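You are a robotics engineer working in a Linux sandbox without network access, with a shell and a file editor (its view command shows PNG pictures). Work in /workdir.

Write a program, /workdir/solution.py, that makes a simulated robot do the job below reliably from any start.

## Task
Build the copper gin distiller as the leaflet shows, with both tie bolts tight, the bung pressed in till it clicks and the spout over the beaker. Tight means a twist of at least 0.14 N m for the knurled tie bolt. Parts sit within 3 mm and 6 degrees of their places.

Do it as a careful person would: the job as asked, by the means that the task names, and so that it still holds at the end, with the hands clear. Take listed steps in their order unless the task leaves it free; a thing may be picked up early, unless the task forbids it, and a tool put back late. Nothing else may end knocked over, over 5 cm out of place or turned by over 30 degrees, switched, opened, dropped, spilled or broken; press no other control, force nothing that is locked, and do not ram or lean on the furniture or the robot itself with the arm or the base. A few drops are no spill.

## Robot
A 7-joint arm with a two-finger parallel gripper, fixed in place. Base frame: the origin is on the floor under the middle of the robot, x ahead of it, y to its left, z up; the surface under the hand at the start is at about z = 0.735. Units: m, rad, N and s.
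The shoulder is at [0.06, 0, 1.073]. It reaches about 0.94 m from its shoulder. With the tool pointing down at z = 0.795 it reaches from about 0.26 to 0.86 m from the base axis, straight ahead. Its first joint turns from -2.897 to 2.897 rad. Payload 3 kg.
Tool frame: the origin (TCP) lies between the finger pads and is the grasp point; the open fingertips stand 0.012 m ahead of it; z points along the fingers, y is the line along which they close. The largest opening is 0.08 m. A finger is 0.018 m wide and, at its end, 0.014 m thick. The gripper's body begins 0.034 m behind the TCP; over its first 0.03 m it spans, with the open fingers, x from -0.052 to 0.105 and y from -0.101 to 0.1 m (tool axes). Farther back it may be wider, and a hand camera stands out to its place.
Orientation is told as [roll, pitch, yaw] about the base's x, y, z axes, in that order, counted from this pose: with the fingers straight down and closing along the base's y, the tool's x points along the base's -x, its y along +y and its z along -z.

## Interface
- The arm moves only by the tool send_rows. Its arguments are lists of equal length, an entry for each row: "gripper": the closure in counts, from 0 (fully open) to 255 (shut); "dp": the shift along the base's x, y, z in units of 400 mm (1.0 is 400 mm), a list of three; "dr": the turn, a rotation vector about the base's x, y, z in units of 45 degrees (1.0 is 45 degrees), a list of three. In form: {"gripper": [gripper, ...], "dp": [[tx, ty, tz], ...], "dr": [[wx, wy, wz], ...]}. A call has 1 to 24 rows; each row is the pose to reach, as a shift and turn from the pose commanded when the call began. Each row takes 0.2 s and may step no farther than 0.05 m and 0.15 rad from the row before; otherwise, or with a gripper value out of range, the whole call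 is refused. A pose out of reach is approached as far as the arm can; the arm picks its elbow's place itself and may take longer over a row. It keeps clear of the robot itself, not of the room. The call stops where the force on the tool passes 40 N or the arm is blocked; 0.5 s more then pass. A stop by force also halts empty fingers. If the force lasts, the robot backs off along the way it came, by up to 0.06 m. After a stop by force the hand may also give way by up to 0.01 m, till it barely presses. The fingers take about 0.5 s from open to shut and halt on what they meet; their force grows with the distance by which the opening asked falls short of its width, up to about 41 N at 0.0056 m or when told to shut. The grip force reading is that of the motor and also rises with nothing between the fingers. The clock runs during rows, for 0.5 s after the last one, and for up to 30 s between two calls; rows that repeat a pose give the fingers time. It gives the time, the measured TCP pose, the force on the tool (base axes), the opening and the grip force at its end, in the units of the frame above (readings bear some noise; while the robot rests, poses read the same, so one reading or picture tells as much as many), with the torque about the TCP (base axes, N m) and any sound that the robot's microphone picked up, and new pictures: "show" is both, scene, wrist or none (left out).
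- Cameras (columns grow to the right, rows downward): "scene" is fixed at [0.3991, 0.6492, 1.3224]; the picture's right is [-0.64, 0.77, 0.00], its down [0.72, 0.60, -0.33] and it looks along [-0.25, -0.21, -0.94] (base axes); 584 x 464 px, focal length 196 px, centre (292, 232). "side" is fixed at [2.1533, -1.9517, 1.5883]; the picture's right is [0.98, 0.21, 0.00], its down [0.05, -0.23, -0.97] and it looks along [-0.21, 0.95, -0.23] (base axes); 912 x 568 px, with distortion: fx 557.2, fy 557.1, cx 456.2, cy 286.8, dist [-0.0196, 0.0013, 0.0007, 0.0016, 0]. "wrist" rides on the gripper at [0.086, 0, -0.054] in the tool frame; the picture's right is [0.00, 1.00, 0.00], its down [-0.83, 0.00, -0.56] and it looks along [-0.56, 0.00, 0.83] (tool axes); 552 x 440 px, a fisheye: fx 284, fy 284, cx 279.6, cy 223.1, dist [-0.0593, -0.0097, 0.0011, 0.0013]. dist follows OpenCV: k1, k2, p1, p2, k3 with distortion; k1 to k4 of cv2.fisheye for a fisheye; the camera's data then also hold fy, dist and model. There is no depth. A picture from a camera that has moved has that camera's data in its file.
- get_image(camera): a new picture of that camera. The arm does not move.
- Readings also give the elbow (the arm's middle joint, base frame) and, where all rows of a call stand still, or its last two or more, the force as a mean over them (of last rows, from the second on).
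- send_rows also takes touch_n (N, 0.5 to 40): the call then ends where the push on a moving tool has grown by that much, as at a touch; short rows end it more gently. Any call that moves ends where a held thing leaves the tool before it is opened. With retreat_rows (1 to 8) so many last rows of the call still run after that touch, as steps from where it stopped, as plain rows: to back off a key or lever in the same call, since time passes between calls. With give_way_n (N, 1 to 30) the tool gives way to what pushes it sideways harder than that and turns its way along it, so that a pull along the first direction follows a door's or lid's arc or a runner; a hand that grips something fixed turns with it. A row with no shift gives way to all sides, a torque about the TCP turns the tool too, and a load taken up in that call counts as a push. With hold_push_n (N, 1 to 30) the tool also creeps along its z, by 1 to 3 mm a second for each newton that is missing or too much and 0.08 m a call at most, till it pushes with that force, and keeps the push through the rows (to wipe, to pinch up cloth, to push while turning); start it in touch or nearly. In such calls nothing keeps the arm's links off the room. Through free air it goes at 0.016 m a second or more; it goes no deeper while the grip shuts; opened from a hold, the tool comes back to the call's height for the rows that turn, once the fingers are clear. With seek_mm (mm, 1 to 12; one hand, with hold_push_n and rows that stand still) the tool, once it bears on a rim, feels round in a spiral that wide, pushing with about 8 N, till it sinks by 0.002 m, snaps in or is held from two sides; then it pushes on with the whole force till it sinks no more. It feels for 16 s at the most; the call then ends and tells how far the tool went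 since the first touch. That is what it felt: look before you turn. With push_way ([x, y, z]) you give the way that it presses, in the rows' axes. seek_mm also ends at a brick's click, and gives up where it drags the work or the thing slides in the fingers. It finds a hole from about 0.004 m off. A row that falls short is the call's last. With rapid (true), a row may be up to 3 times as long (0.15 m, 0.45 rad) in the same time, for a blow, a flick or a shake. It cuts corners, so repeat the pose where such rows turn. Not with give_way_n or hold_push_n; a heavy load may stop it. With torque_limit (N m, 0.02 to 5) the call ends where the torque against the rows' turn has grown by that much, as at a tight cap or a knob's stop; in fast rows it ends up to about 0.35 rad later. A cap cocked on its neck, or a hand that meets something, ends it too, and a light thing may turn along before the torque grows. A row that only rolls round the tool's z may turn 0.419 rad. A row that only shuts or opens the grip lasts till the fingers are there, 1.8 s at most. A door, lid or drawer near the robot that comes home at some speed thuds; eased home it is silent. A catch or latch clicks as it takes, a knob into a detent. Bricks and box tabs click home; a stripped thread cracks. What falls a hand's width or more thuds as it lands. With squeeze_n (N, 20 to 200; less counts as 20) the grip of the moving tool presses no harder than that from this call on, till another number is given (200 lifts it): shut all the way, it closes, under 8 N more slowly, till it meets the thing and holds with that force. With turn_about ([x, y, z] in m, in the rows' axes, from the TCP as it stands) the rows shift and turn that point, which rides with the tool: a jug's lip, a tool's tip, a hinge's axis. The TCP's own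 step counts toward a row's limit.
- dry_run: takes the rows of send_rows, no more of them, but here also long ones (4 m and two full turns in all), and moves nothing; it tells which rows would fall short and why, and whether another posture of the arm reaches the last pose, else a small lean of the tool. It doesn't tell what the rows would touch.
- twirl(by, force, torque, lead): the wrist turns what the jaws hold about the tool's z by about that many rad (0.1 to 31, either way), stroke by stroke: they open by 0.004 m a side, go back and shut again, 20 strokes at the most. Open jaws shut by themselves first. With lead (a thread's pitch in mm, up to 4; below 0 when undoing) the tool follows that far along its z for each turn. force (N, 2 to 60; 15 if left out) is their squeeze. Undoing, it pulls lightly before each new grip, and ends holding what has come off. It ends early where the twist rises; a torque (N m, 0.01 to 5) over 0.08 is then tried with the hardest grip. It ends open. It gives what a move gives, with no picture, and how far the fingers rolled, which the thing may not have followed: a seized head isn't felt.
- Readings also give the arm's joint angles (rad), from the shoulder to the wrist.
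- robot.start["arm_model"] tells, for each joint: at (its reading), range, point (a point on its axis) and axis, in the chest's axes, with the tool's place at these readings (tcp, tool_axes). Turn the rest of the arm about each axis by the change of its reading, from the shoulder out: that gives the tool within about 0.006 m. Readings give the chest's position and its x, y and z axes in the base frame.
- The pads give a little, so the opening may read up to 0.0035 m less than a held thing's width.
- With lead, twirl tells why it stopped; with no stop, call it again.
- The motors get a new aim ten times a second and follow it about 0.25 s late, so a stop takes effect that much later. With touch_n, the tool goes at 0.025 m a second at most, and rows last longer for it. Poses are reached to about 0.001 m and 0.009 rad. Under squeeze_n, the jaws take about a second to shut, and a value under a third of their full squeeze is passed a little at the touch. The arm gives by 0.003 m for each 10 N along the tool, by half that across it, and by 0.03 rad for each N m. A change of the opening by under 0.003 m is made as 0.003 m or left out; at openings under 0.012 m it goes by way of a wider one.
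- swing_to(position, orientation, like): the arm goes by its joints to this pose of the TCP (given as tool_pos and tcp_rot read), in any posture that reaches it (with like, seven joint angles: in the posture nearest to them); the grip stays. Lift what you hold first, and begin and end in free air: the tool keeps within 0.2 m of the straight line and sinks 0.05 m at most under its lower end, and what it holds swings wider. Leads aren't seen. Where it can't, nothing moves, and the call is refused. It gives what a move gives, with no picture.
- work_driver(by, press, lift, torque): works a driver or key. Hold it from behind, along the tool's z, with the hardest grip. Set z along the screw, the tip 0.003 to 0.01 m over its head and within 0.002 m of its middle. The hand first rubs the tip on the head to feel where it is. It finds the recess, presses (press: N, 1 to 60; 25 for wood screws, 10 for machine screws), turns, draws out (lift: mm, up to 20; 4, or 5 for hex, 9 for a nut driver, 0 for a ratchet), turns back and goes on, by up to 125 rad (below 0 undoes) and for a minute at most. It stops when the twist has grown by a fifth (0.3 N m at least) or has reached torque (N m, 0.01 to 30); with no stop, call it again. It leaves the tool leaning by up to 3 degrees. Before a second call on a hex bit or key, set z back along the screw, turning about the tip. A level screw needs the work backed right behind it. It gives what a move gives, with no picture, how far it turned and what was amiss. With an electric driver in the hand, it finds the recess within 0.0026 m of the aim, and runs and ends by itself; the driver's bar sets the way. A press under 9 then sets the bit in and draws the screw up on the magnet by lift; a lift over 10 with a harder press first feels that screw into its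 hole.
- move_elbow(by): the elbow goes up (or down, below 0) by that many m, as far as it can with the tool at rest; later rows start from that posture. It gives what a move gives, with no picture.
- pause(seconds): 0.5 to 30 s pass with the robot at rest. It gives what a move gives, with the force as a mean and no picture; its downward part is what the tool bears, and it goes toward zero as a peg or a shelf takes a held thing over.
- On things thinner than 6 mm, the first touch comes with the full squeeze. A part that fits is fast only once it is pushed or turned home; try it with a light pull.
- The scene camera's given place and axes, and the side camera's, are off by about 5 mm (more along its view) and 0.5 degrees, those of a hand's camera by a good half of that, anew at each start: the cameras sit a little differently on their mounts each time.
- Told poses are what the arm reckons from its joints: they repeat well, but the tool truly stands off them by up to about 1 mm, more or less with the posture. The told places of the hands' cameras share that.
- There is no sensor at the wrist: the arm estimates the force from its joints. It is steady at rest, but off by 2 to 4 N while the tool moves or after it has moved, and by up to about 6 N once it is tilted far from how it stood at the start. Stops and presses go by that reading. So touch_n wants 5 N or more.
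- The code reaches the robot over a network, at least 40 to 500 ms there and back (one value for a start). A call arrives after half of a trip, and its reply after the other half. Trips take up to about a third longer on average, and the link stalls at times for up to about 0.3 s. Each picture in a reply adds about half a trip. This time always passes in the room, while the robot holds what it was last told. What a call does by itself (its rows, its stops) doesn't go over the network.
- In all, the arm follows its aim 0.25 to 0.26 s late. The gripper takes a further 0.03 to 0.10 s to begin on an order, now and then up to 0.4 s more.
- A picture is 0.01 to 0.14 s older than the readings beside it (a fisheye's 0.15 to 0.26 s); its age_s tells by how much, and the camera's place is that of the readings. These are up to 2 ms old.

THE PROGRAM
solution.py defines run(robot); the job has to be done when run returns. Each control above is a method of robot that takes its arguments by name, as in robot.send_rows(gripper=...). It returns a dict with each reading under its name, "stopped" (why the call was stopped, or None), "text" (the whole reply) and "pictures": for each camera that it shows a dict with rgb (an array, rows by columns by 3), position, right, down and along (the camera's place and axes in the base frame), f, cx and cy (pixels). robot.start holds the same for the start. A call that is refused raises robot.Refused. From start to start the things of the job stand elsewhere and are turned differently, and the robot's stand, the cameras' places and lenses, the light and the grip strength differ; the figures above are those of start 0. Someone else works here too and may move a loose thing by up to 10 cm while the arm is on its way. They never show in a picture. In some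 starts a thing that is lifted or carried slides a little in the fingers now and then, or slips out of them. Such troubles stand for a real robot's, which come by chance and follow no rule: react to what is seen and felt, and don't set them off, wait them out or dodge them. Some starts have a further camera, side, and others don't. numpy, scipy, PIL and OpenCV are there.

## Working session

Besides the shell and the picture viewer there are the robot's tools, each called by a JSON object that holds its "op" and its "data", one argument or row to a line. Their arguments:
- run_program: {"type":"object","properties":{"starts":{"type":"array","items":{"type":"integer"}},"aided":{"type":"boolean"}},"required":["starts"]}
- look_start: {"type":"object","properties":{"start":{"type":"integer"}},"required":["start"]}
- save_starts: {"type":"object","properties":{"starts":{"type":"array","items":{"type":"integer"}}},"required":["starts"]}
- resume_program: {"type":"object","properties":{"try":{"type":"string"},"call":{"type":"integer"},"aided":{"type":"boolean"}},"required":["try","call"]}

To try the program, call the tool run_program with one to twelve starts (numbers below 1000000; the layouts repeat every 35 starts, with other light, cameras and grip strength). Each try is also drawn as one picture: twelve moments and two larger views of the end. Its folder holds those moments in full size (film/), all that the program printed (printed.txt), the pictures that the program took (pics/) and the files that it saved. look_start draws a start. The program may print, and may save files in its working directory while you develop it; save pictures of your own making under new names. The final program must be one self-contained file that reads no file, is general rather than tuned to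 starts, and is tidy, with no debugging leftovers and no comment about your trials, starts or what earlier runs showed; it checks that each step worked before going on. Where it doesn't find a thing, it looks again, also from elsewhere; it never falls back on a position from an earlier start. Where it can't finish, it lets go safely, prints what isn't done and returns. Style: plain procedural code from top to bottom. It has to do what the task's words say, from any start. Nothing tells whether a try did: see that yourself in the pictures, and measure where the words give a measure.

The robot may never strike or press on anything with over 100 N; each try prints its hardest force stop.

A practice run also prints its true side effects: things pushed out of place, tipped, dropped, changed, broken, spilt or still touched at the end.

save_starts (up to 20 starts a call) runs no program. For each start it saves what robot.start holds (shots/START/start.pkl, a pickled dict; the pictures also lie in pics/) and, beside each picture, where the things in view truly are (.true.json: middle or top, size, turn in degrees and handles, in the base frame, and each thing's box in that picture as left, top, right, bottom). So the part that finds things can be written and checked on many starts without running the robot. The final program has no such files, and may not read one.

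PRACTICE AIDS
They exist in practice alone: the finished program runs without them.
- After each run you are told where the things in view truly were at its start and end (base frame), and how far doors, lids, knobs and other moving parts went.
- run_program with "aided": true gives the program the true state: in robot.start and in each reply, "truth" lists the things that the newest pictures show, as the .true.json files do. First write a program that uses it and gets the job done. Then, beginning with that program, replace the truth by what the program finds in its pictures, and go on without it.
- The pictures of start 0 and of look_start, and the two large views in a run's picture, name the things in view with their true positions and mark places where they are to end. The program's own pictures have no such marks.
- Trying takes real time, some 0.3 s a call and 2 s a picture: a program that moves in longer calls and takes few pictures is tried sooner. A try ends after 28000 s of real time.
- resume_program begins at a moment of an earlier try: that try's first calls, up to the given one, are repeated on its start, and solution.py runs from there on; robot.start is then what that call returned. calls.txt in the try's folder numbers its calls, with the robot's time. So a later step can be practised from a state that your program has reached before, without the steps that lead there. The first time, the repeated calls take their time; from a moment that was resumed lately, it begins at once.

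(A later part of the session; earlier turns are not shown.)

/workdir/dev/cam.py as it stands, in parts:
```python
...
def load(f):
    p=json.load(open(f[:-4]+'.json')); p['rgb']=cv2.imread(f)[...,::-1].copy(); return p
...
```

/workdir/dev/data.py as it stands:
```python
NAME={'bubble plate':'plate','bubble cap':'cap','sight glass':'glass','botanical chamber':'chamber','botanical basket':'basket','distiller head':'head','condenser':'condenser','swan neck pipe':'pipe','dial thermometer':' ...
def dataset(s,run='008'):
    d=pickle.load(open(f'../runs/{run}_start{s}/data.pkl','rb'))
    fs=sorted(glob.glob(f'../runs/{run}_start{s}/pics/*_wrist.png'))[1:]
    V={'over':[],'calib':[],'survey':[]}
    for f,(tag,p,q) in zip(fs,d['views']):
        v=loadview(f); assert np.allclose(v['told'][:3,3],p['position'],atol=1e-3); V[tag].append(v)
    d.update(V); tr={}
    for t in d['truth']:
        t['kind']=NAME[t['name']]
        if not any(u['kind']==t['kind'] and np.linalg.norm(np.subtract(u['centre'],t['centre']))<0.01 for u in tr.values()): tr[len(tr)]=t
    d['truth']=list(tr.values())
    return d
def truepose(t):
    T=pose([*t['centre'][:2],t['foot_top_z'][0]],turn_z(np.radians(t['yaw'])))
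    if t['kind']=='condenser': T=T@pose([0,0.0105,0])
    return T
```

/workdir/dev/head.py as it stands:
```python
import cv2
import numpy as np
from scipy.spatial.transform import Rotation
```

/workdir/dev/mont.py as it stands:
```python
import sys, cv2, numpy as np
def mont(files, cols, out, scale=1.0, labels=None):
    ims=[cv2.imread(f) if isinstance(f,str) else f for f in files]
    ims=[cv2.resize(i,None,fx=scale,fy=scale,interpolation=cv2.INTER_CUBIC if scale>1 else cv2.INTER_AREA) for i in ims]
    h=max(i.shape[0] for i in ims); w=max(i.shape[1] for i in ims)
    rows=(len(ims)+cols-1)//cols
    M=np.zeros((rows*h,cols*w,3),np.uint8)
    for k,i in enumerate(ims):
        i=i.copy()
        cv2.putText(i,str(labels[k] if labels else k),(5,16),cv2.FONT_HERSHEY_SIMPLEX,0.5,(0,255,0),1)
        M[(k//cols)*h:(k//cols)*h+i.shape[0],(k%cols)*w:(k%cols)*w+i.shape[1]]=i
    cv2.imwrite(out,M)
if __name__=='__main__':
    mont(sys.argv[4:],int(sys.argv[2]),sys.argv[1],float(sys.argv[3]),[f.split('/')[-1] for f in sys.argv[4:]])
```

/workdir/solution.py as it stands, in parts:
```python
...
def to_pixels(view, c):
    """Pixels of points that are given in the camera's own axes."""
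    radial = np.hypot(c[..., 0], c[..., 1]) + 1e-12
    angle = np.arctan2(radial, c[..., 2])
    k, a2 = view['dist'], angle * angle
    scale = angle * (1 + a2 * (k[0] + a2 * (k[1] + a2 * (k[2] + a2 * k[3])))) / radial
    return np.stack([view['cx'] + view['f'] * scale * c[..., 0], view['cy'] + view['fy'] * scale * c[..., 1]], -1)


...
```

View /workdir/dev/m1.png

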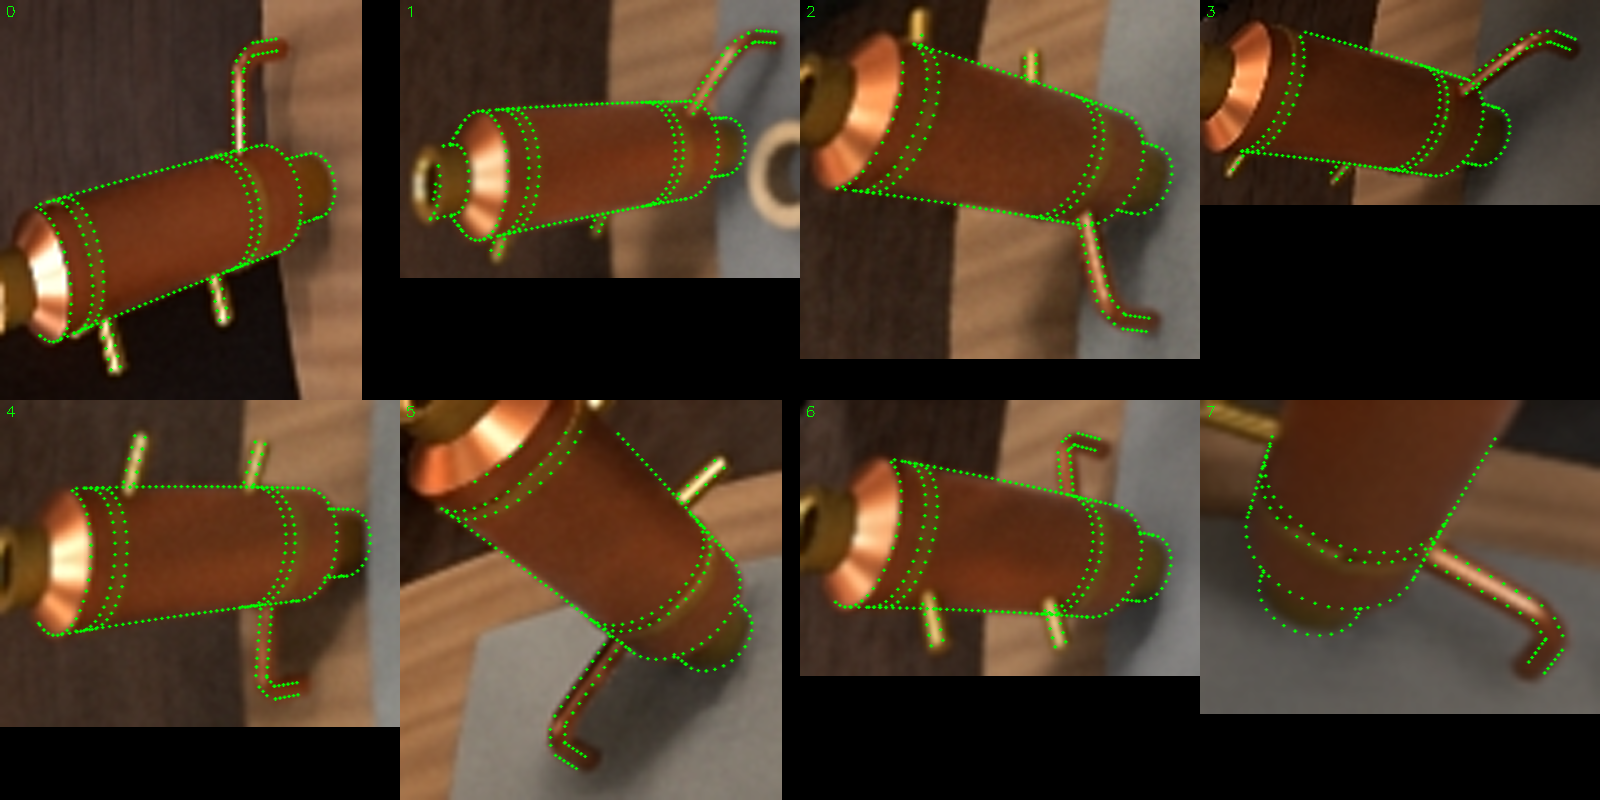

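View /workdir/dev/m2.png

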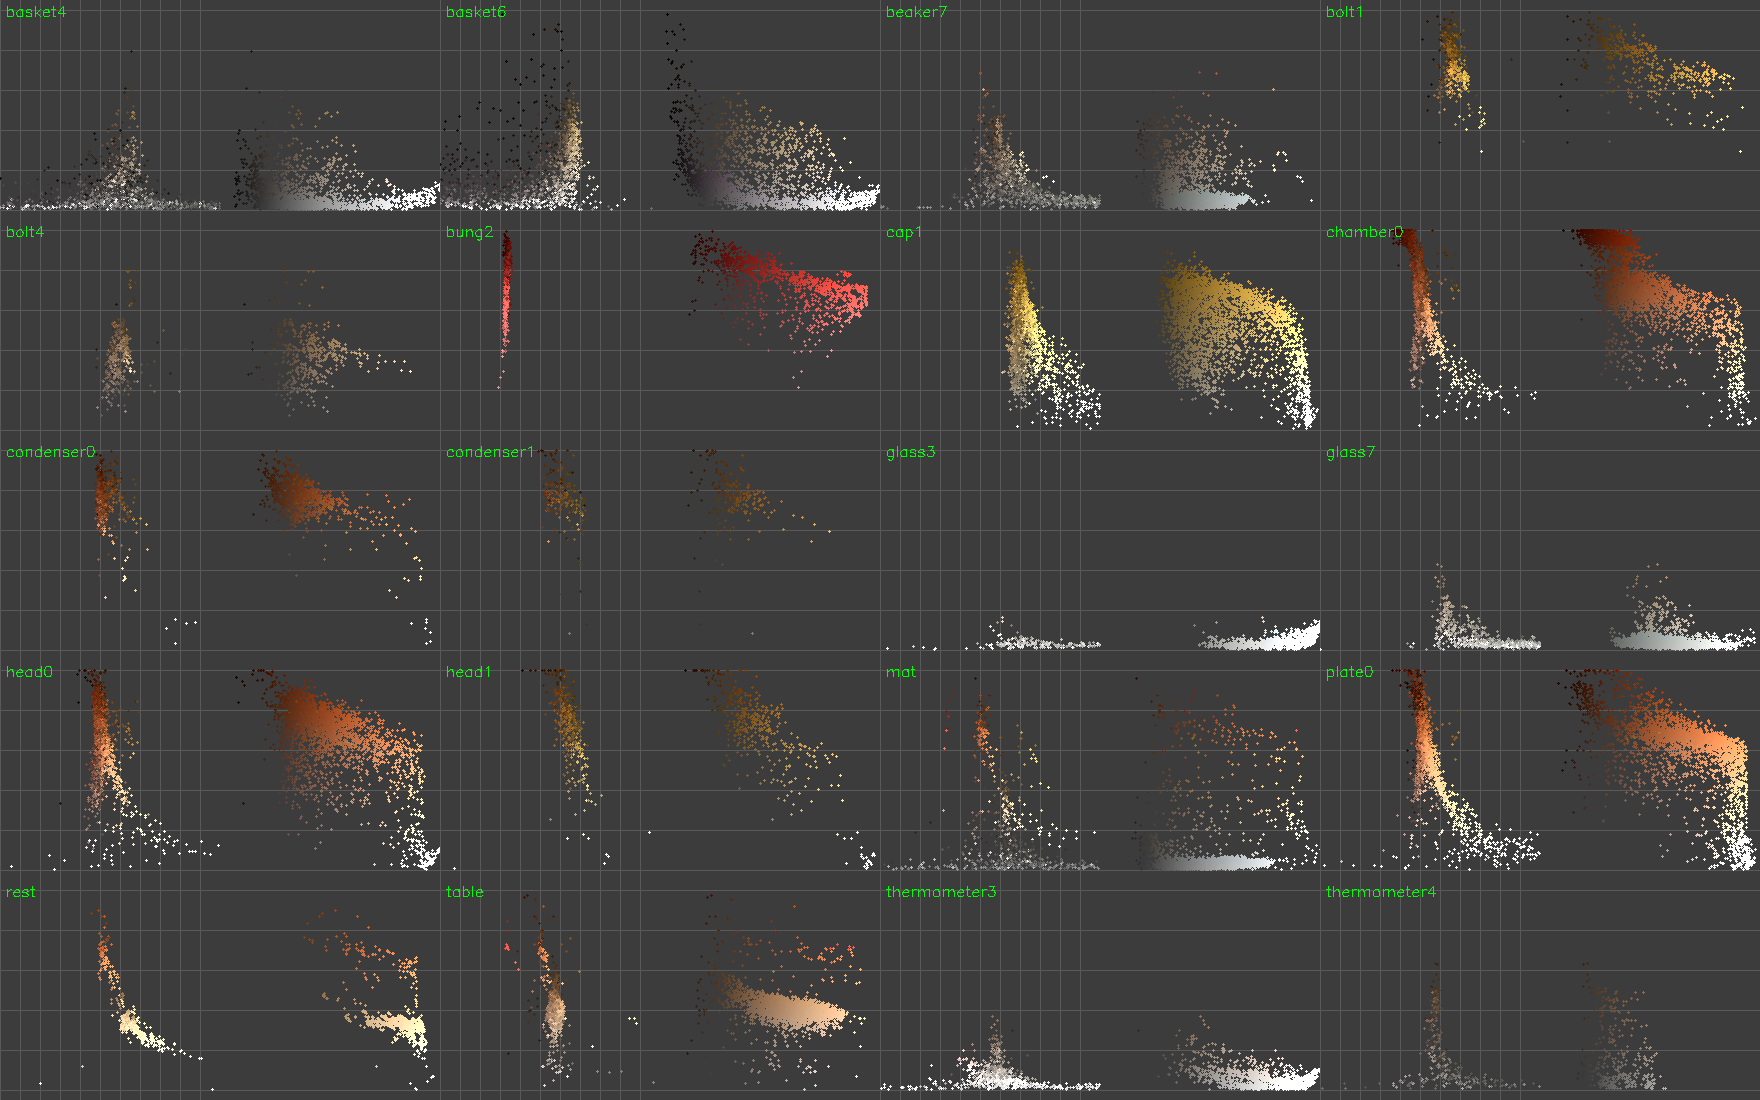

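```bash
cd /workdir/dev; mkdir -p old; cp head.py v1_shapes.py v2_kit.py v3_vision.py devtools.py meas.py old/
cat > v1_shapes.py <<'E'

# ---------------------------------------------------------------- geometry

UP = np.array([0.0, 0.0, 1.0])
DOWNWARD = np.diag([-1.0, 1.0, -1.0])


def unit(v):
    v = np.asarray(v, float)
    return v / (np.linalg.norm(v, axis=-1, keepdims=True) + 1e-12)


def ramp(x, low, high):
    return np.clip((x - low) / (high - low), 0, 1)


def wrap(angle):
    return (angle + np.pi) % (2 * np.pi) - np.pi


def turn(rotvec):
    return Rotation.from_rotvec(rotvec).as_matrix()


def turn_z(angle):
    return turn(np.multiply.outer(angle, UP))


def turn_between(a, b):
    axis = np.cross(unit(a), unit(b))
    if np.linalg.norm(axis) < 1e-9:
        axis = 1e-9 * np.cross(a, [1.0, 0.3, 0.2])
    return turn(unit(axis) * angle_between(a, b))


def angle_between(a, b):
    return np.arccos(np.clip((unit(a) * unit(b)).sum(-1), -1, 1))


def pose(position=(0, 0, 0), rotation=np.eye(3)):
    """One 4 x 4 pose, or an array of them."""
    T = np.zeros(np.broadcast_shapes(np.shape(position)[:-1], np.shape(rotation)[:-2]) + (4, 4))
    T[..., :3, :3], T[..., :3, 3], T[..., 3, 3] = rotation, position, 1
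    return T


def inverse(T):
    return np.linalg.inv(T)


def carry(T, points):
    return np.asarray(points, float) @ T[:3, :3].T + T[:3, 3]


def shifted(T, shift):
    return pose(T[..., :3, 3] + shift, T[..., :3, :3])


def heading(T):
    return float(np.arctan2(T[1, 0], T[0, 0]))


def lattice(*axes):
    return np.stack(np.meshgrid(*axes, indexing='ij'), -1).reshape(-1, len(axes))


def spread(rows, count):
    """So many rows, taken evenly from an array."""
    return rows[(np.arange(count) * 0.618034 % 1 * len(rows)).astype(int)]


# ---------------------------------------------------------------- the kit (sizes in mm)

COPPER, BRASS, RED, WHITE, DULL, ANY = range(6)


def make_shape(bodies=(), rods=(), clear=False):
    """A shape, in metres, from turned bodies (x, y, outline of (radius, height, colour)) and rods
    (from, to, radius, colour): its sharp rims, its round flanks, its skin and what it fills."""
    rims, flanks, lines, skin, solids = [], [], [], [], []
    for x, y, profile in bodies:
        rz = np.array([p[:2] for p in profile], float)
        low = rz[:, 1].min()
        grid = np.zeros((int((rz[:, 1].max() - low) * 4) + 3, int(rz[:, 0].max() * 4) + 3), np.uint8)
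        cv2.fillPoly(grid, [np.round((rz - [0, low]) * 4).astype(np.int32) + [0, 1]], 1)
        solids.append((x, y, low, cv2.erode(grid, np.ones((5, 5), np.uint8)) > 0))
        for i, (r, z, colour) in enumerate(profile):
            dr, dz = rz[(i + 1) % len(rz)] - rz[i]
            before, after = unit(rz[i] - rz[i - 1]), unit([dr, dz])
            bend = np.arctan2(before[0] * after[1] - before[1] * after[0], before @ after)
            if r > 0 and (abs(bend) > 0.55 or colour != profile[i - 1][2]):
                for a in np.linspace(0, 2 * np.pi, max(20, int(2.2 * r)), endpoint=False):
                    rims.append((x + r * np.cos(a), y + r * np.sin(a), z, -np.sin(a), np.cos(a), 0, 1 if bend > 0 else 0.4))
            count = max(1, round(np.hypot(dr, dz) / 3))
            for s in (np.arange(count) + 0.5) / count:
                radius = r + s * dr
                if dz > 0:
                    flanks.append((x, y, radius, z + s * dz, dr / dz))
                for a in np.linspace(0, 2 * np.pi, int(1.5 * radius), endpoint=False) + 7 * s:
                    skin.append((x + radius * np.cos(a), y + radius * np.sin(a), z + s * dz,
                                 after[1] * np.cos(a), after[1] * np.sin(a), -after[0], colour))
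    for a, b, radius, colour in rods:
        a, b = np.array(a, float), np.array(b, float)
        count = max(1, round(np.linalg.norm(b - a) / (3 if radius else 5)))
        side = unit(np.cross(b - a, [0.5, 0.6, 0.7]))
        normals = turn(np.outer(np.arange(6) * np.pi / 3, unit(b - a))) @ side
        for s in (np.arange(count) + 0.5) / count:
            lines.append((*(a + s * (b - a)), *unit(b - a), radius))
            skin += [(*(a + s * (b - a) + radius * n), *n, colour) for n in normals]
    metric = [0.001] * 3 + [1] * 4
    rims, skin = np.reshape(rims, (-1, 7)) * metric, np.array(skin) * metric
    hull = np.vstack([skin[:, :3], rims[:, :3]])
    return dict(rims=rims, skin=skin, hull=hull, middle=(hull.min(0) + hull.max(0)) / 2, sketches={},
                flanks=np.reshape(flanks, (-1, 5)) * [0.001, 0.001, 0.001, 0.001, 1],
                lines=np.reshape(lines, (-1, 7)) * [0.001, 0.001, 0.001, 1, 1, 1, 0.001], solids=[] if clear else solids)


def turned(colour, *points, at=(0, 0)):
    return *at, [(*p, colour)[:3] for p in points]


def tube(at, outer, bore, low, high, colour=BRASS):
    return turned(colour, (bore, low), (outer, low), (outer, high), (bore, high), at=at)


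def bent(points, radius, colour):
    return [(a, b, radius, colour) for a, b in zip(points, points[1:])]


def frame(x0, x1, y0, y1, z):
    return bent([(x0, y0, z), (x1, y0, z), (x1, y1, z), (x0, y1, z), (x0, y0, z)], 0, ANY)


E
cat > v2_kit.py <<'E'
NUTS, WELL, PORT, POST, RING = [(0, -46), (0, 46)], (-39.8, -26.9), (-39.8, 26.9), (125, 0), (125, -52)
SHAPES = dict(
    base=make_shape(
        [turned(COPPER, (0, 12), (60.5, 12), (65.4, 20.5), (65, 66.3), (58.1, 76.8), (24, 77.5, DULL), (0, 77.5)),
         tube((0, 0), 29, 24.4, 77.5, 88), tube(WELL, 7, 4, 77.5, 102), tube(PORT, 11.5, 7.3, 77.5, 91.5),
         tube(RING, 25.2, 22.4, 12, 18), *[tube(nut, 8, 3.9, 77.5, 89.5) for nut in NUTS],
         turned(BRASS, (0, 12), (19.8, 12), (19.8, 13.6), (8.5, 20), (8.5, 80), (16.2, 86), (17, 110.5), (12.6, 110.2),
                (12.6, 89.2), (0, 89.2), at=POST)], frame(-75, 175, -80, 80, 12)),
    plate=make_shape([turned(COPPER, (0, 0), (22.5, 0), (22.5, 4), (29, 4), (29, 9), (23, 9), (21.6, 13.3), (5.9, 13.3),
                             (4.7, 23.6), (0, 23.6))]),
    cap=make_shape([turned(BRASS, (6.5, 0), (11, 0), (11, 11.5), (9.5, 14), (0, 15.5), (0, 11), (6.5, 11))]),
    glass=make_shape([turned(WHITE, (23.8, 0), (27.5, 0), (27.5, 2, ANY), (27.5, 26), (27.5, 28), (23.8, 28, ANY))], clear=True),
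    chamber=make_shape([turned(COPPER, (0, 0), (22.5, 0), (22.5, 4), (29, 4), (29, 40), (24.5, 40), (24.5, 8), (0, 8))]),
    basket=make_shape([turned(DULL, (0, 0), (22, 0), (22, 26), (19.8, 26), (19.8, 20), (0, 20))]),
    head=make_shape([turned(COPPER, (0, 0), (22.5, 0), (22.5, 4), (29, 4), (29, 10), (23.5, 10), (22.5, 17), (18, 25),
                            (10.3, 31, BRASS), (10.3, 44, BRASS), (6.7, 44, BRASS), (6.7, 31), (0, 31)),
                     *[tube(nut, 10.5, 4, 4, 10, COPPER) for nut in NUTS]]),
    condenser=make_shape(
        [turned(COPPER, (0, 0, BRASS), (11.6, 0, BRASS), (11.6, 22), (19, 28), (19, 135, BRASS), (19, 140), (19, 150.8),
                (10.3, 159.5, BRASS), (10.3, 174, BRASS), (7, 174, BRASS), (7, 159.5), (0, 159.5))],
        bent([(0, -19, 41.5), (0, -47, 35.8), (0, -53, 27), (0, -53.5, 4)], 3.3, COPPER)
        + [((0, 19, z), (0, 34, z), 2.8, BRASS) for z in (67, 125.5)]),
    thermometer=make_shape([turned(DULL, (0, 0), (2.8, 0), (2.8, 25), (15, 27), (15, 36, WHITE), (0, 36))]),
    beaker=make_shape([turned(DULL, (0, 0), (21, 0), (21, 55), (19, 55), (19, 3), (0, 3))], clear=True),
    bung=make_shape([turned(RED, (0, 0), (5, 0), (6.4, 3), (6.4, 12), (11.4, 12), (11.4, 24), (10, 25.5), (0, 25.5))]),
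    bolt=make_shape([turned(ANY, (0, 0), (2.5, 0), (2.5, 152, BRASS), (11, 152, BRASS), (11, 167.5, BRASS), (0, 167.5))]),
    pipe=make_shape(rods=bent([(-62.5, 0, 0), (-62.5, 0, 34), (-60.2, 0, 42.7), (-53.8, 0, 49.2), (-45, 0, 51.5), (45, 0, 51.5),
                               (53.8, 0, 49.2), (60.2, 0, 42.7), (62.5, 0, 34), (62.5, 0, 0)], 5.9, COPPER)))

E
cat > v3_vision.py <<'E'

# ---------------------------------------------------------------- pictures

MOUNT = pose([0.0863, 0.0002, -0.0545], np.array([[0, 1, 0], [-0.827, 0, -0.5622], [-0.5622, 0, 0.827]]).T)
STATE = dict(lens=np.eye(4), balance=np.ones(3))


def to_pixels(view, c):
    """Pixels of points that are given in the camera's own axes."""
    radial = np.hypot(c[..., 0], c[..., 1]) + 1e-9
    angle = np.arctan2(radial, c[..., 2])
    k, a2 = view['dist'], angle * angle
    scale = angle * (1 + a2 * (k[0] + a2 * (k[1] + a2 * (k[2] + a2 * k[3])))) / radial
    return np.stack([view['cx'] + view['f'] * scale * c[..., 0], view['cy'] + view['fy'] * scale * c[..., 1]], -1)


def camera(view):
    return view['told'] @ STATE['lens']


def project(view, points):
    return to_pixels(view, carry(inverse(camera(view)), points))


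def paint(mask, pixels, value, margin):
    corners = cv2.convexHull(np.round(pixels).astype(np.int32))
    cv2.fillConvexPoly(mask, corners, value)
    cv2.polylines(mask, [corners], True, value, 2 * margin)


def make_view(picture, gap):
    """A wrist picture with its edges, its materials and a mask: 2 for the room, 1 for the fingers, 0 for the rest."""
    axes = Rotation.from_matrix(np.array([picture['right'], picture['down'], picture['along']]).T).as_matrix()
    view = {key: picture[key] for key in ('f', 'fy', 'cx', 'cy', 'dist')}
    rgb = cv2.GaussianBlur(np.asarray(picture['rgb'], np.float32), (0, 0), 0.6)
    gx, gy = cv2.Sobel(rgb, -1, 1, 0) / 8, cv2.Sobel(rgb, -1, 0, 1) / 8
    doubled = np.stack([(gx * gx - gy * gy).sum(-1), 2 * (gx * gy).sum(-1)], -1)
    size = np.linalg.norm(doubled, axis=-1) + 1e-6
    contrast = np.sqrt(size) / (rgb.mean(-1) + 25)
    crisp = np.maximum(0, contrast - 0.6 * cv2.GaussianBlur(contrast, (0, 0), 2.5) - 0.004)
    view.update(told=pose(picture['position'], axes), gap=gap, rgb=rgb, blurred={},
                edges=doubled * (crisp / (crisp + 0.015) / size)[..., None])
    mask = np.zeros(rgb.shape[:2], np.uint8)
    cv2.circle(mask[:-5, :-5], (round(view['cx']), round(view['cy'])), round(0.93 * view['f']), 2, -1)
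    mask[:5], mask[:, :5] = 0, 0
    from_tool = inverse(MOUNT @ STATE['lens'])
    brink = to_pixels(view, np.array([[-1, y, 0.36] for y in np.linspace(-2, 2, 25)]) @ from_tool[:3, :3].T)
    cv2.fillPoly(mask, [np.vstack([brink, brink[::-1] + [0, 400]]).astype(np.int32)], 0)
    fingers = np.full_like(mask, 2)
    for side in (-1, 1):
        for y0, y1, z0, z1 in ((0, 0.0155, -0.009, 0.012), (0.008, 0.023, -0.02, -0.008), (0.009, 0.028, -0.04, -0.02)):
            corners = lattice([-0.0105, 0.0105], side * (gap / 2 + np.array([y0, y1])), [z0, z1])
            paint(fingers, to_pixels(view, carry(from_tool, corners)), 1, 2)
    view['mask'] = view['free'] = np.minimum(mask, fingers)
    sort_colours(view)
    return view


def sort_colours(view):
    hue, saturation, value = cv2.split(cv2.cvtColor((view['rgb'] * STATE['balance']).astype(np.float32), cv2.COLOR_RGB2HSV))
    hue = (hue + 90) % 360 - 90
    vivid = ramp(saturation + 0.0009 * (value - 150), 0.48, 0.6) * ramp(value, 12, 30)
    glare = 0.6 * ramp(view['rgb'].max(-1), 225, 248)
    bright = np.maximum(ramp(value / (cv2.blur(value, (41, 41)) + 1), 1.0, 1.25), ramp(value, 170, 220))
    view['colours'] = np.stack([np.maximum(vivid * ramp(hue, 6, 11) * ramp(hue, 34, 27), glare),
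                                np.maximum(vivid * ramp(hue, 27, 35) * ramp(hue, 75, 60), glare),
                                vivid * ramp(hue, -25, -12) * ramp(hue, 12, 7),
                                bright * ramp(saturation, 0.3, 0.15), 1 - vivid, np.ones_like(hue)], -1).astype(np.float16)


def pixel_index(view, c):
    """For points in the camera's axes: the flat index of each one's pixel, and the mask value that it needs to be seen."""
    rows, columns = view['mask'].shape
    uv = np.rint(to_pixels(view, c)).astype(np.int32)
    index = np.clip(uv[..., 1], 0, rows - 1) * columns + np.clip(uv[..., 0], 0, columns - 1)
    return index * (c[..., 2] > 0), 1 + (np.abs(c[..., 0]) > view['gap'] / 2 + 0.0005)


def in_sight(view, points):
    index, need = pixel_index(view, carry(inverse(camera(view)), points))
    return view['mask'].ravel()[index] >= need


def sample(image, uv):
    return cv2.remap(image, uv.astype(np.float32), None, cv2.INTER_LINEAR)


def hidden(shape, points, eye):
    """Which points the shape hides from the eye; both are given in the shape's axes."""
    steps = np.cumsum(1.0 + 0.2 * np.arange(32))
    way = (1000 * points[:, None] + unit(eye - points)[:, None] * steps[:, None]).astype(np.float32)
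    out = np.zeros(len(points), bool)
    for x, y, low, grid in shape['solids']:
        r = (np.hypot(way[..., 0] - x, way[..., 1] - y) * 4).astype(int)
        z = ((way[..., 2] - low) * 4 + 1).astype(int)
        out |= grid[np.clip(z, 0, len(grid) - 1), np.minimum(r, grid.shape[1] - 1)].any(1)
    return out


def outline(shape, eye):
    """The edges that a shape shows to an eye, as rows of point, direction and weight."""
    parts, line = [shape['rims']], shape['lines']
    x, y, r, z, slope = shape['flanks'].T
    cosine = (r + slope * (eye[2] - z)) / (np.hypot(eye[0] - x, eye[1] - y) + 1e-9)
    across = unit(np.cross(line[:, 3:6], eye - line[:, :3])) * line[:, 6:]
    for side in (-1, 1):
        a = np.arctan2(eye[1] - y, eye[0] - x) + side * np.arccos(np.clip(cosine, -1, 1))
        along = unit(np.stack([slope * np.cos(a), slope * np.sin(a), np.ones_like(a)], -1))
        parts.append(np.c_[x + r * np.cos(a), y + r * np.sin(a), z, along, np.ones_like(a)][np.abs(cosine) < 0.95])
        parts.append(np.c_[line[:, :3] + side * across, line[:, 3:6], np.where(line[:, 6] > 0, 1, 0.5)])
    edge = np.vstack(parts)
    edge[:, 6] *= np.linalg.norm(np.cross(edge[:, 3:6], unit(eye - edge[:, :3])), axis=1)
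    return edge[~hidden(shape, edge[:, :3], eye)]


def sketch(shape, key):
    """A few edge and skin points of a shape as seen from a rounded direction and distance."""
    if key not in shape['sketches']:
        *way, far = np.unravel_index(key, (13, 13, 13, 16))
        eye = shape['middle'] + unit(np.array(way) - 6) * 0.05 * 1.5 ** far
        skin = shape['skin'][(unit(eye - shape['skin'][:, :3]) * shape['skin'][:, 3:6]).sum(1) > 0.3]
        skin = spread(skin[skin[:, 6] != ANY] if (skin[:, 6] != ANY).any() else shape['skin'], 90)
        skin = skin[np.argsort(hidden(shape, skin[:, :3], eye), kind='stable')[:24]]
        shape['sketches'][key] = np.vstack([skin, spread(outline(shape, eye), 232)]).astype(np.float32)
    return shape['sketches'][key]


def edge_field(view, blur):
    if blur not in view['blurred']:
        field = cv2.GaussianBlur(view['edges'], (0, 0), blur) * np.float32(1 + 0.45 * blur)
        field /= np.maximum(1, np.linalg.norm(field, axis=-1, keepdims=True))
        view['blurred'][blur] = field.reshape(-1, 2)
    return view['blurred'][blur]


def rate(kind, poses, views, slack=0.002, points=48, mask='free'):
    """How well each pose of a part matches the views, 0 to 1, by its edges (within the slack) and its colours."""
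    shape = SHAPES[kind]
    sums = np.zeros((5, len(poses)))
    for view in views:
        local = (inverse(camera(view)) @ poses)[:, :3].astype(np.float32)
        centre = local[:, :, :3] @ shape['middle'] + local[:, :, 3]
        distance = np.linalg.norm(centre, axis=1)
        some = np.flatnonzero((centre[:, 2] > 0.55 * distance) & (distance < 0.5 + 3 * np.ptp(shape['hull'][:, 0])))
        if not len(some):
            continue
        blur = float(np.clip(1.5 ** np.round(np.log(slack * view['f'] / distance[some].min()) / np.log(1.5)), 0.45, 8))
        for part in np.array_split(some, len(some) // 2000 + 1):
            R, far = local[part, :, :3], distance[part]
            way = np.rint(-6 * (centre[part, None] @ R)[:, 0] / far[:, None]).astype(int) + 6
            keys, which = np.unique(np.ravel_multi_index((*way.T, np.rint(np.log(far / 0.05) / 0.405).astype(int)),
                                                         (13, 13, 13, 16), mode='clip'), return_inverse=True)
            rows = np.array([sketch(shape, key)[:24 + points] for key in keys])[which]
            c = rows[..., :3] @ R.transpose(0, 2, 1) + local[part, None, :, 3]
            index, need = pixel_index(view, c)
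            seen = (view[mask].ravel()[index] >= need) * (0.3 / far[:, None]) ** 1.5
            colour = view['colours'].reshape(-1, 6)[index[:, :24], rows[:, :24, 6].astype(int)]
            c, along = c[:, 24:], rows[:, 24:, 3:6] @ R.transpose(0, 2, 1)
            shrink = along[..., 2] / (far[:, None].astype(np.float32) + c[..., 2])
            tx, ty = along[..., 0] - shrink * c[..., 0], along[..., 1] - shrink * c[..., 1]
            field = edge_field(view, blur)[index[:, 24:]]
            edge = (field[..., 0] * (ty * ty - tx * tx) - 2 * field[..., 1] * tx * ty) / (tx * tx + ty * ty + 1e-9)
            weight = seen[:, 24:] * rows[:, 24:, 6]
            sums[:4, part] += [(weight * edge).mean(1), weight.mean(1), (seen[:, :24] * colour).mean(1), seen[:, :24].mean(1)]
    return np.maximum(0, sums[0] / (sums[1] + 0.25)) * (0.15 + 0.85 * sums[2] / (sums[3] + 0.05))


def edge_misses(kind, T, view, reach, screens=()):
    """For the outline of a part at pose T: its points, how far the picture's edges lie beside them (pixels),
    how that changes as a point shifts, and weights. Screens are things that may hide it."""
    shape, eye = SHAPES[kind], camera(view)[:3, 3]
    edge = outline(shape, carry(inverse(T), eye))
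    points = carry(T, edge[:, :3])
    keep = in_sight(view, points)
    for other, place in screens:
        keep &= ~hidden(SHAPES[other], carry(inverse(place), points), carry(inverse(place), eye))
    points, edge = points[keep], edge[keep]
    if not len(points):
        return points, np.zeros(0), points, np.zeros(0)
    uv = project(view, points)
    rates = np.stack([(project(view, points + 1e-5 * axis) - uv) / 1e-5 for axis in np.eye(3)], -1)
    tangent = unit((rates @ (edge[:, 3:6] @ T[:3, :3].T)[..., None])[..., 0])
    normal = tangent[:, ::-1] * [1, -1]
    steps = np.arange(-reach - 1.5, reach + 1.51, 0.5)
    across = uv[:, None] + normal[:, None] * steps[:, None]
    colours = sum(sample(view['rgb'], across + k * tangent[:, None]) for k in (-1.2, 0, 1.2)) / 3
    rise, steps = np.linalg.norm(colours[:, 4:] - colours[:, :-4], axis=-1), steps[2:-2]
    contrast = rise / (colours[:, 2:-2].mean(-1) + 25)
    peak = (rise[:, 1:-1] >= rise[:, :-2]) & (rise[:, 1:-1] > rise[:, 2:])
    merit = peak * np.sqrt(contrast[:, 1:-1]) * np.exp(-0.5 * (steps[1:-1] / (0.7 * reach)) ** 2)
    k, n = merit.argmax(1) + 1, np.arange(len(uv))
    a, b, c = rise[n, k - 1], rise[n, k], rise[n, k + 1]
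    miss = steps[k] + 0.25 * np.clip((a - c) / np.minimum(a - 2 * b + c, -1e-6), -1, 1)
    weight = edge[:, 6] * (merit.max(1) > 0) * ramp(contrast[n, k], 0.03, 0.2) / (1 + (miss / (0.35 * reach)) ** 2) ** 2
    return points, miss, (normal[:, None] @ rates)[:, 0], weight


def fit(kind, T, views, freedom=(0.005, 0.005, 0.003, 0.2, 0.2, 0.2), reaches=(4, 3, 3, 2, 2, 2), screens=(), lens=False):
    """The pose near T whose outline lies best on the views' edges. Freedom is how far it may shift and turn
    (six sizes, or a matrix with such moves as its columns). With lens, the camera's seat on the hand is fitted too."""
    moves = np.diag(freedom) if np.ndim(freedom) == 1 else np.asarray(freedom)
    seat = np.array([0.004] * 3 + [0.006] * 3) * lens
    total = np.zeros(moves.shape[1] + 6)
    for reach in reaches:
        H, g, centre = np.eye(len(total)), -total, carry(T, SHAPES[kind]['middle'])
        for view in views:
            points, miss, rates, weight = edge_misses(kind, T, view, reach, screens)
            eye = camera(view)
            J = np.hstack([np.hstack([rates, np.cross(points - centre, rates)]) @ moves,
                           -seat * np.hstack([rates @ eye[:3, :3], np.cross(points - eye[:3, 3], rates) @ eye[:3, :3]])])
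            H, g = H + 0.4 * (J.T * weight) @ J, g + 0.4 * (J.T * weight) @ miss
        step = np.linalg.solve(H, g)
        total, change = total + step, moves @ step[:-6]
        T = pose(centre + change[:3], turn(change[3:])) @ shifted(T, -centre)
        STATE['lens'] = STATE['lens'] @ pose(seat[:3] * step[-6:-3], turn(seat[3:] * step[-3:]))
    return T

E
cat > devtools.py <<'E'
import json,glob,pickle,time
from mont import mont
np.set_printoptions(suppress=True,linewidth=170)
def loadview(f,gap=0.08):
    p=json.load(open(f[:-4]+'.json')); p['rgb']=cv2.imread(f)[...,::-1].copy(); v=make_view(p,gap); v['name']=f.split('/')[-1][:3]; v['raw']=p['rgb']; return v
def draw(view,items,S=3,pad=25,box=None,size=None):
    E=[]
    for k,T in items:
        X=carry(T,outline(SHAPES[k],carry(inverse(T),camera(view)[:3,3]))[:,:3]); E.append(project(view,X[in_sight(view,X)]))
    uv=np.vstack(E) if E else np.zeros((0,2))
    if box is None:
        if len(uv)==0: return np.zeros((50,50,3),np.uint8)
        box=np.r_[np.maximum(uv.min(0)-pad,0),uv.max(0)+pad].astype(int)
    box=np.array(box)
    im=view['raw'][box[1]:box[3],box[0]:box[2],::-1]
    if size: S=size/max(im.shape[:2])
    im=cv2.resize(im,None,fx=S,fy=S,interpolation=cv2.INTER_CUBIC).copy()
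    for p in uv:
        q=(p-box[:2]+0.5)*S-0.5; cv2.circle(im,(int(q[0]*16),int(q[1]*16)),14 if S>1.5 else 6,(0,255,0),-1,cv2.LINE_AA,4)
    return im
E
cat > env.py <<'E'
import os
os.environ['OMP_NUM_THREADS']=os.environ['OPENBLAS_NUM_THREADS']='1'
MODS=[m for m in ('head.py','v1_shapes.py','v2_kit.py','v3_vision.py','v4_find.py','m1_arm.py','m2_plan.py','m3_job.py') if os.path.exists(m)]
for m in MODS+['devtools.py','data.py']: exec(compile(open(m).read(),m,'exec'))
cv2.setNumThreads(1)
E
sed -i 's/0.0105,0\]/0.0116,0]/' data.py
cat > tmp.py <<'E'
exec(open('env.py').read())
cal=pickle.load(open('cal.pkl','rb'))
t=time.time(); d=dataset(4); print('load',time.time()-t)
STATE['lens'],B=cal[4]
v=d['survey'][2]
im=v['raw'][...,::-1].copy(); im[v['mask']==0]//=3; im[v['mask']==1,2]=255
e=np.linalg.norm(v['edges'],axis=-1); e=cv2.cvtColor((e*255).astype(np.uint8),cv2.COLOR_GRAY2BGR)
c=v['colours'].astype(np.float32); col=np.clip(c[...,0,None]*[0,100,255]+c[...,1,None]*[0,255,0]+c[...,2,None]*[255,0,255]+c[...,3,None]*[255,100,0],0,255).astype(np.uint8)
ims=[im,e,col]
G=carry(B,lattice(np.arange(-.48,.57,.004),np.arange(-.29,.2,.004),[0]))
for k in ('plate','cap','glass','beaker','basket','thermometer'):
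    t=time.time(); s=rate(k,pose(G,B[:3,:3]),d['survey']).reshape(263,-1); print(k,time.time()-t,s.max())
    ims.append(cv2.resize(cv2.applyColorMap(np.clip(s.T[::-1]*400,0,255).astype(np.uint8),cv2.COLORMAP_INFERNO),None,fx=2.1,fy=2.1))
mont(ims,3,'m1.png')
E
python tmp.py
```

```text
load 1.1738543510437012
plate 1.1840860843658447 0.5717839802136481
cap 0.9562132358551025 0.40521669136376753
glass 1.0825207233428955 0.5471242570460405
beaker 1.1135592460632324 0.4285706216858096
basket 1.0666399002075195 0.5864181074172469
thermometer 1.0145511627197266 0.472010333309932
```

View /workdir/dev/m1.png

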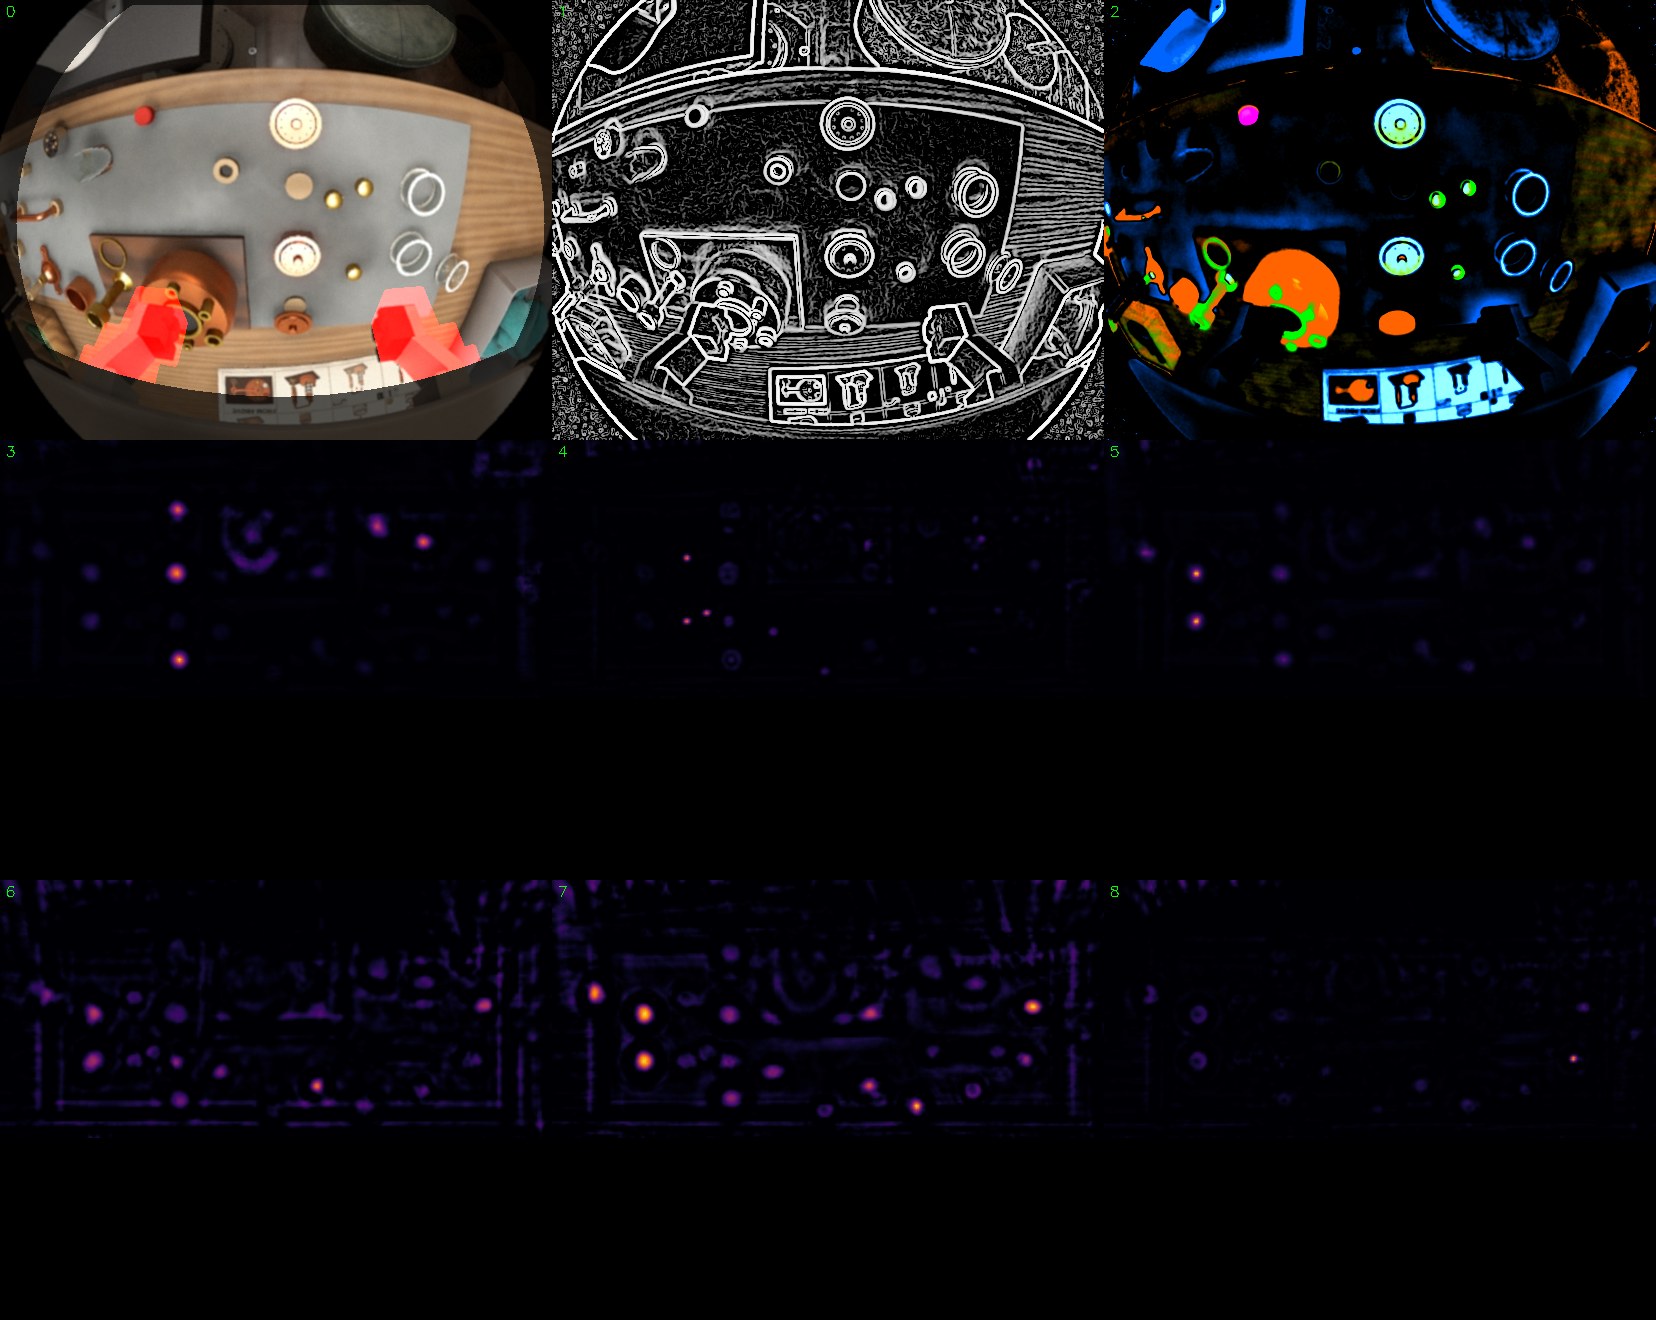

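```bash
cd /workdir/dev; sed -i 's/\[-1, y, 0.36\]/[-1, y, 0.28]/' v3_vision.py; cat > tmp.py <<'E'
exec(open('env.py').read())
from scipy.optimize import minimize
cal=pickle.load(open('cal.pkl','rb'))
V=[]
for s in (0,2,3,4,7,9):
    STATE['lens']=cal[s][0]; d=dataset(s)
    for v in d['survey']+d['over']+d['calib']: v['told']=inverse(cal[s][1])@v['told']@cal[s][0]; v['s']=s; V.append(v)
STATE['lens']=np.eye(4)
def sc(P,Tn,views,blur):
    tot=0;n=0
    for v in views:
        k=in_sight(v,P)
        if not k.any(): continue
        uv=project(v,P[k]); t=unit(project(v,P[k]+1e-4*Tn[k])-uv); f=sample(edge_field(v,blur).reshape(440,552,2),uv[None])[0]
        tot+=(f[:,0]*(t[:,1]**2-t[:,0]**2)-2*f[:,1]*t[:,0]*t[:,1]).sum(); n+=k.sum()
    return tot/(n+1)
a=np.linspace(0,6.28,24,endpoint=False)
def ring(p): return np.c_[p[0]+p[3]*np.cos(a),p[1]+p[3]*np.sin(a),a*0+p[2]]/1000,np.c_[-np.sin(a),np.cos(a),a*0]
for n,p in dict(disc=(-145,-145,7,16),bung=(-60,-165,10,14),th=(315,-200,18,11),cup=(242.5,-125,18,13),cond=(435,-40,12,21),bolt=(400,55,51,11)).items():
    vs=[v for v in V if in_sight(v,np.array([p[:3]])/1000)[0] and np.linalg.norm(v['told'][:3,3]-np.array(p[:3])/1000)<0.42]
    best=min([minimize(lambda x:-sc(*ring(x),vs,0.67),np.add(p,[0,0,dz,0]),method='Nelder-Mead',options=dict(initial_simplex=np.add(p,[0,0,dz,0])+np.vstack([np.zeros(4),np.eye(4)]),maxfev=120)) for dz in (-5,0,5)],key=lambda r:r.fun)
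    print(n,best.x.round(1),round(best.fun,2))
def line(A,B): return (np.linspace(A,B,30))/1000,np.tile(unit(np.subtract(B,A)),(30,1))
def scan(f,r0,r1,vs):
    S=np.array([[sc(*f(u,w),vs,0.67) for w in r1] for u in r0]); out=[]
    for _ in range(3):
        i,j=np.unravel_index(S.argmax(),S.shape); out.append((r0[i],r1[j],round(S[i,j],2))); S[max(0,i-4):i+5,max(0,j-4):j+5]=-1
    return [tuple(float(x) for x in o) for o in out]
vs=[v for v in V if v['s'] in (0,3,7)]
R=[v for v in vs if v['told'][0,3]>0.2]; L=[v for v in vs if v['told'][0,3]<-0.1]
print('box front',scan(lambda y,z:line((420,y,z),(540,y,z)),np.arange(105,135,2),np.arange(40,110,3),R))
print('box left',scan(lambda x,z:line((x,140,z),(x,250,z)),np.arange(385,415,2),np.arange(40,110,3),R))
print('bin front',scan(lambda y,z:line((-520,y,z),(-680,y,z)),np.arange(-40,0,2),np.arange(60,140,3),L))
print('bin right',scan(lambda x,z:line((x,10,z),(x,250,z)),np.arange(-510,-475,2),np.arange(60,140,3),L))
ims=[v['raw'][...,::-1] for v in V if v['s'] in (0,3,4,9) and int(v['name'])<9 and in_sight(v,np.array([[-0.2,0.25,0.05]]))[0]]
mont(ims[:6],3,'m1.png')
E
time python tmp.py
```

```text
disc [-144.9 -144.8    7.4   16. ] -0.87
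bung [ -59.9 -164.9   13.5   14.9] -0.95
th [ 320.  -199.8   25.1   10.5] -0.93
cup [ 242.4 -125.    13.7   14. ] -0.48
cond [435.  -39.9  20.9  19.9] -0.94
bolt [399.8  50.3  50.1  10.9] -0.66
box front [(125.0, 67.0, 0.68), (115.0, 76.0, 0.55), (113.0, 40.0, 0.52)]
box left [(403.0, 67.0, 0.81), (397.0, 40.0, 0.55), (409.0, 52.0, 0.51)]
bin front [(-16.0, 93.0, 0.92), (-28.0, 105.0, 0.85), (-2.0, 78.0, 0.63)]
bin right [(-502.0, 90.0, 0.92), (-492.0, 99.0, 0.67), (-482.0, 60.0, 0.46)]
real	0m20.529s
user	0m19.095s
sys	0m0.980s
```

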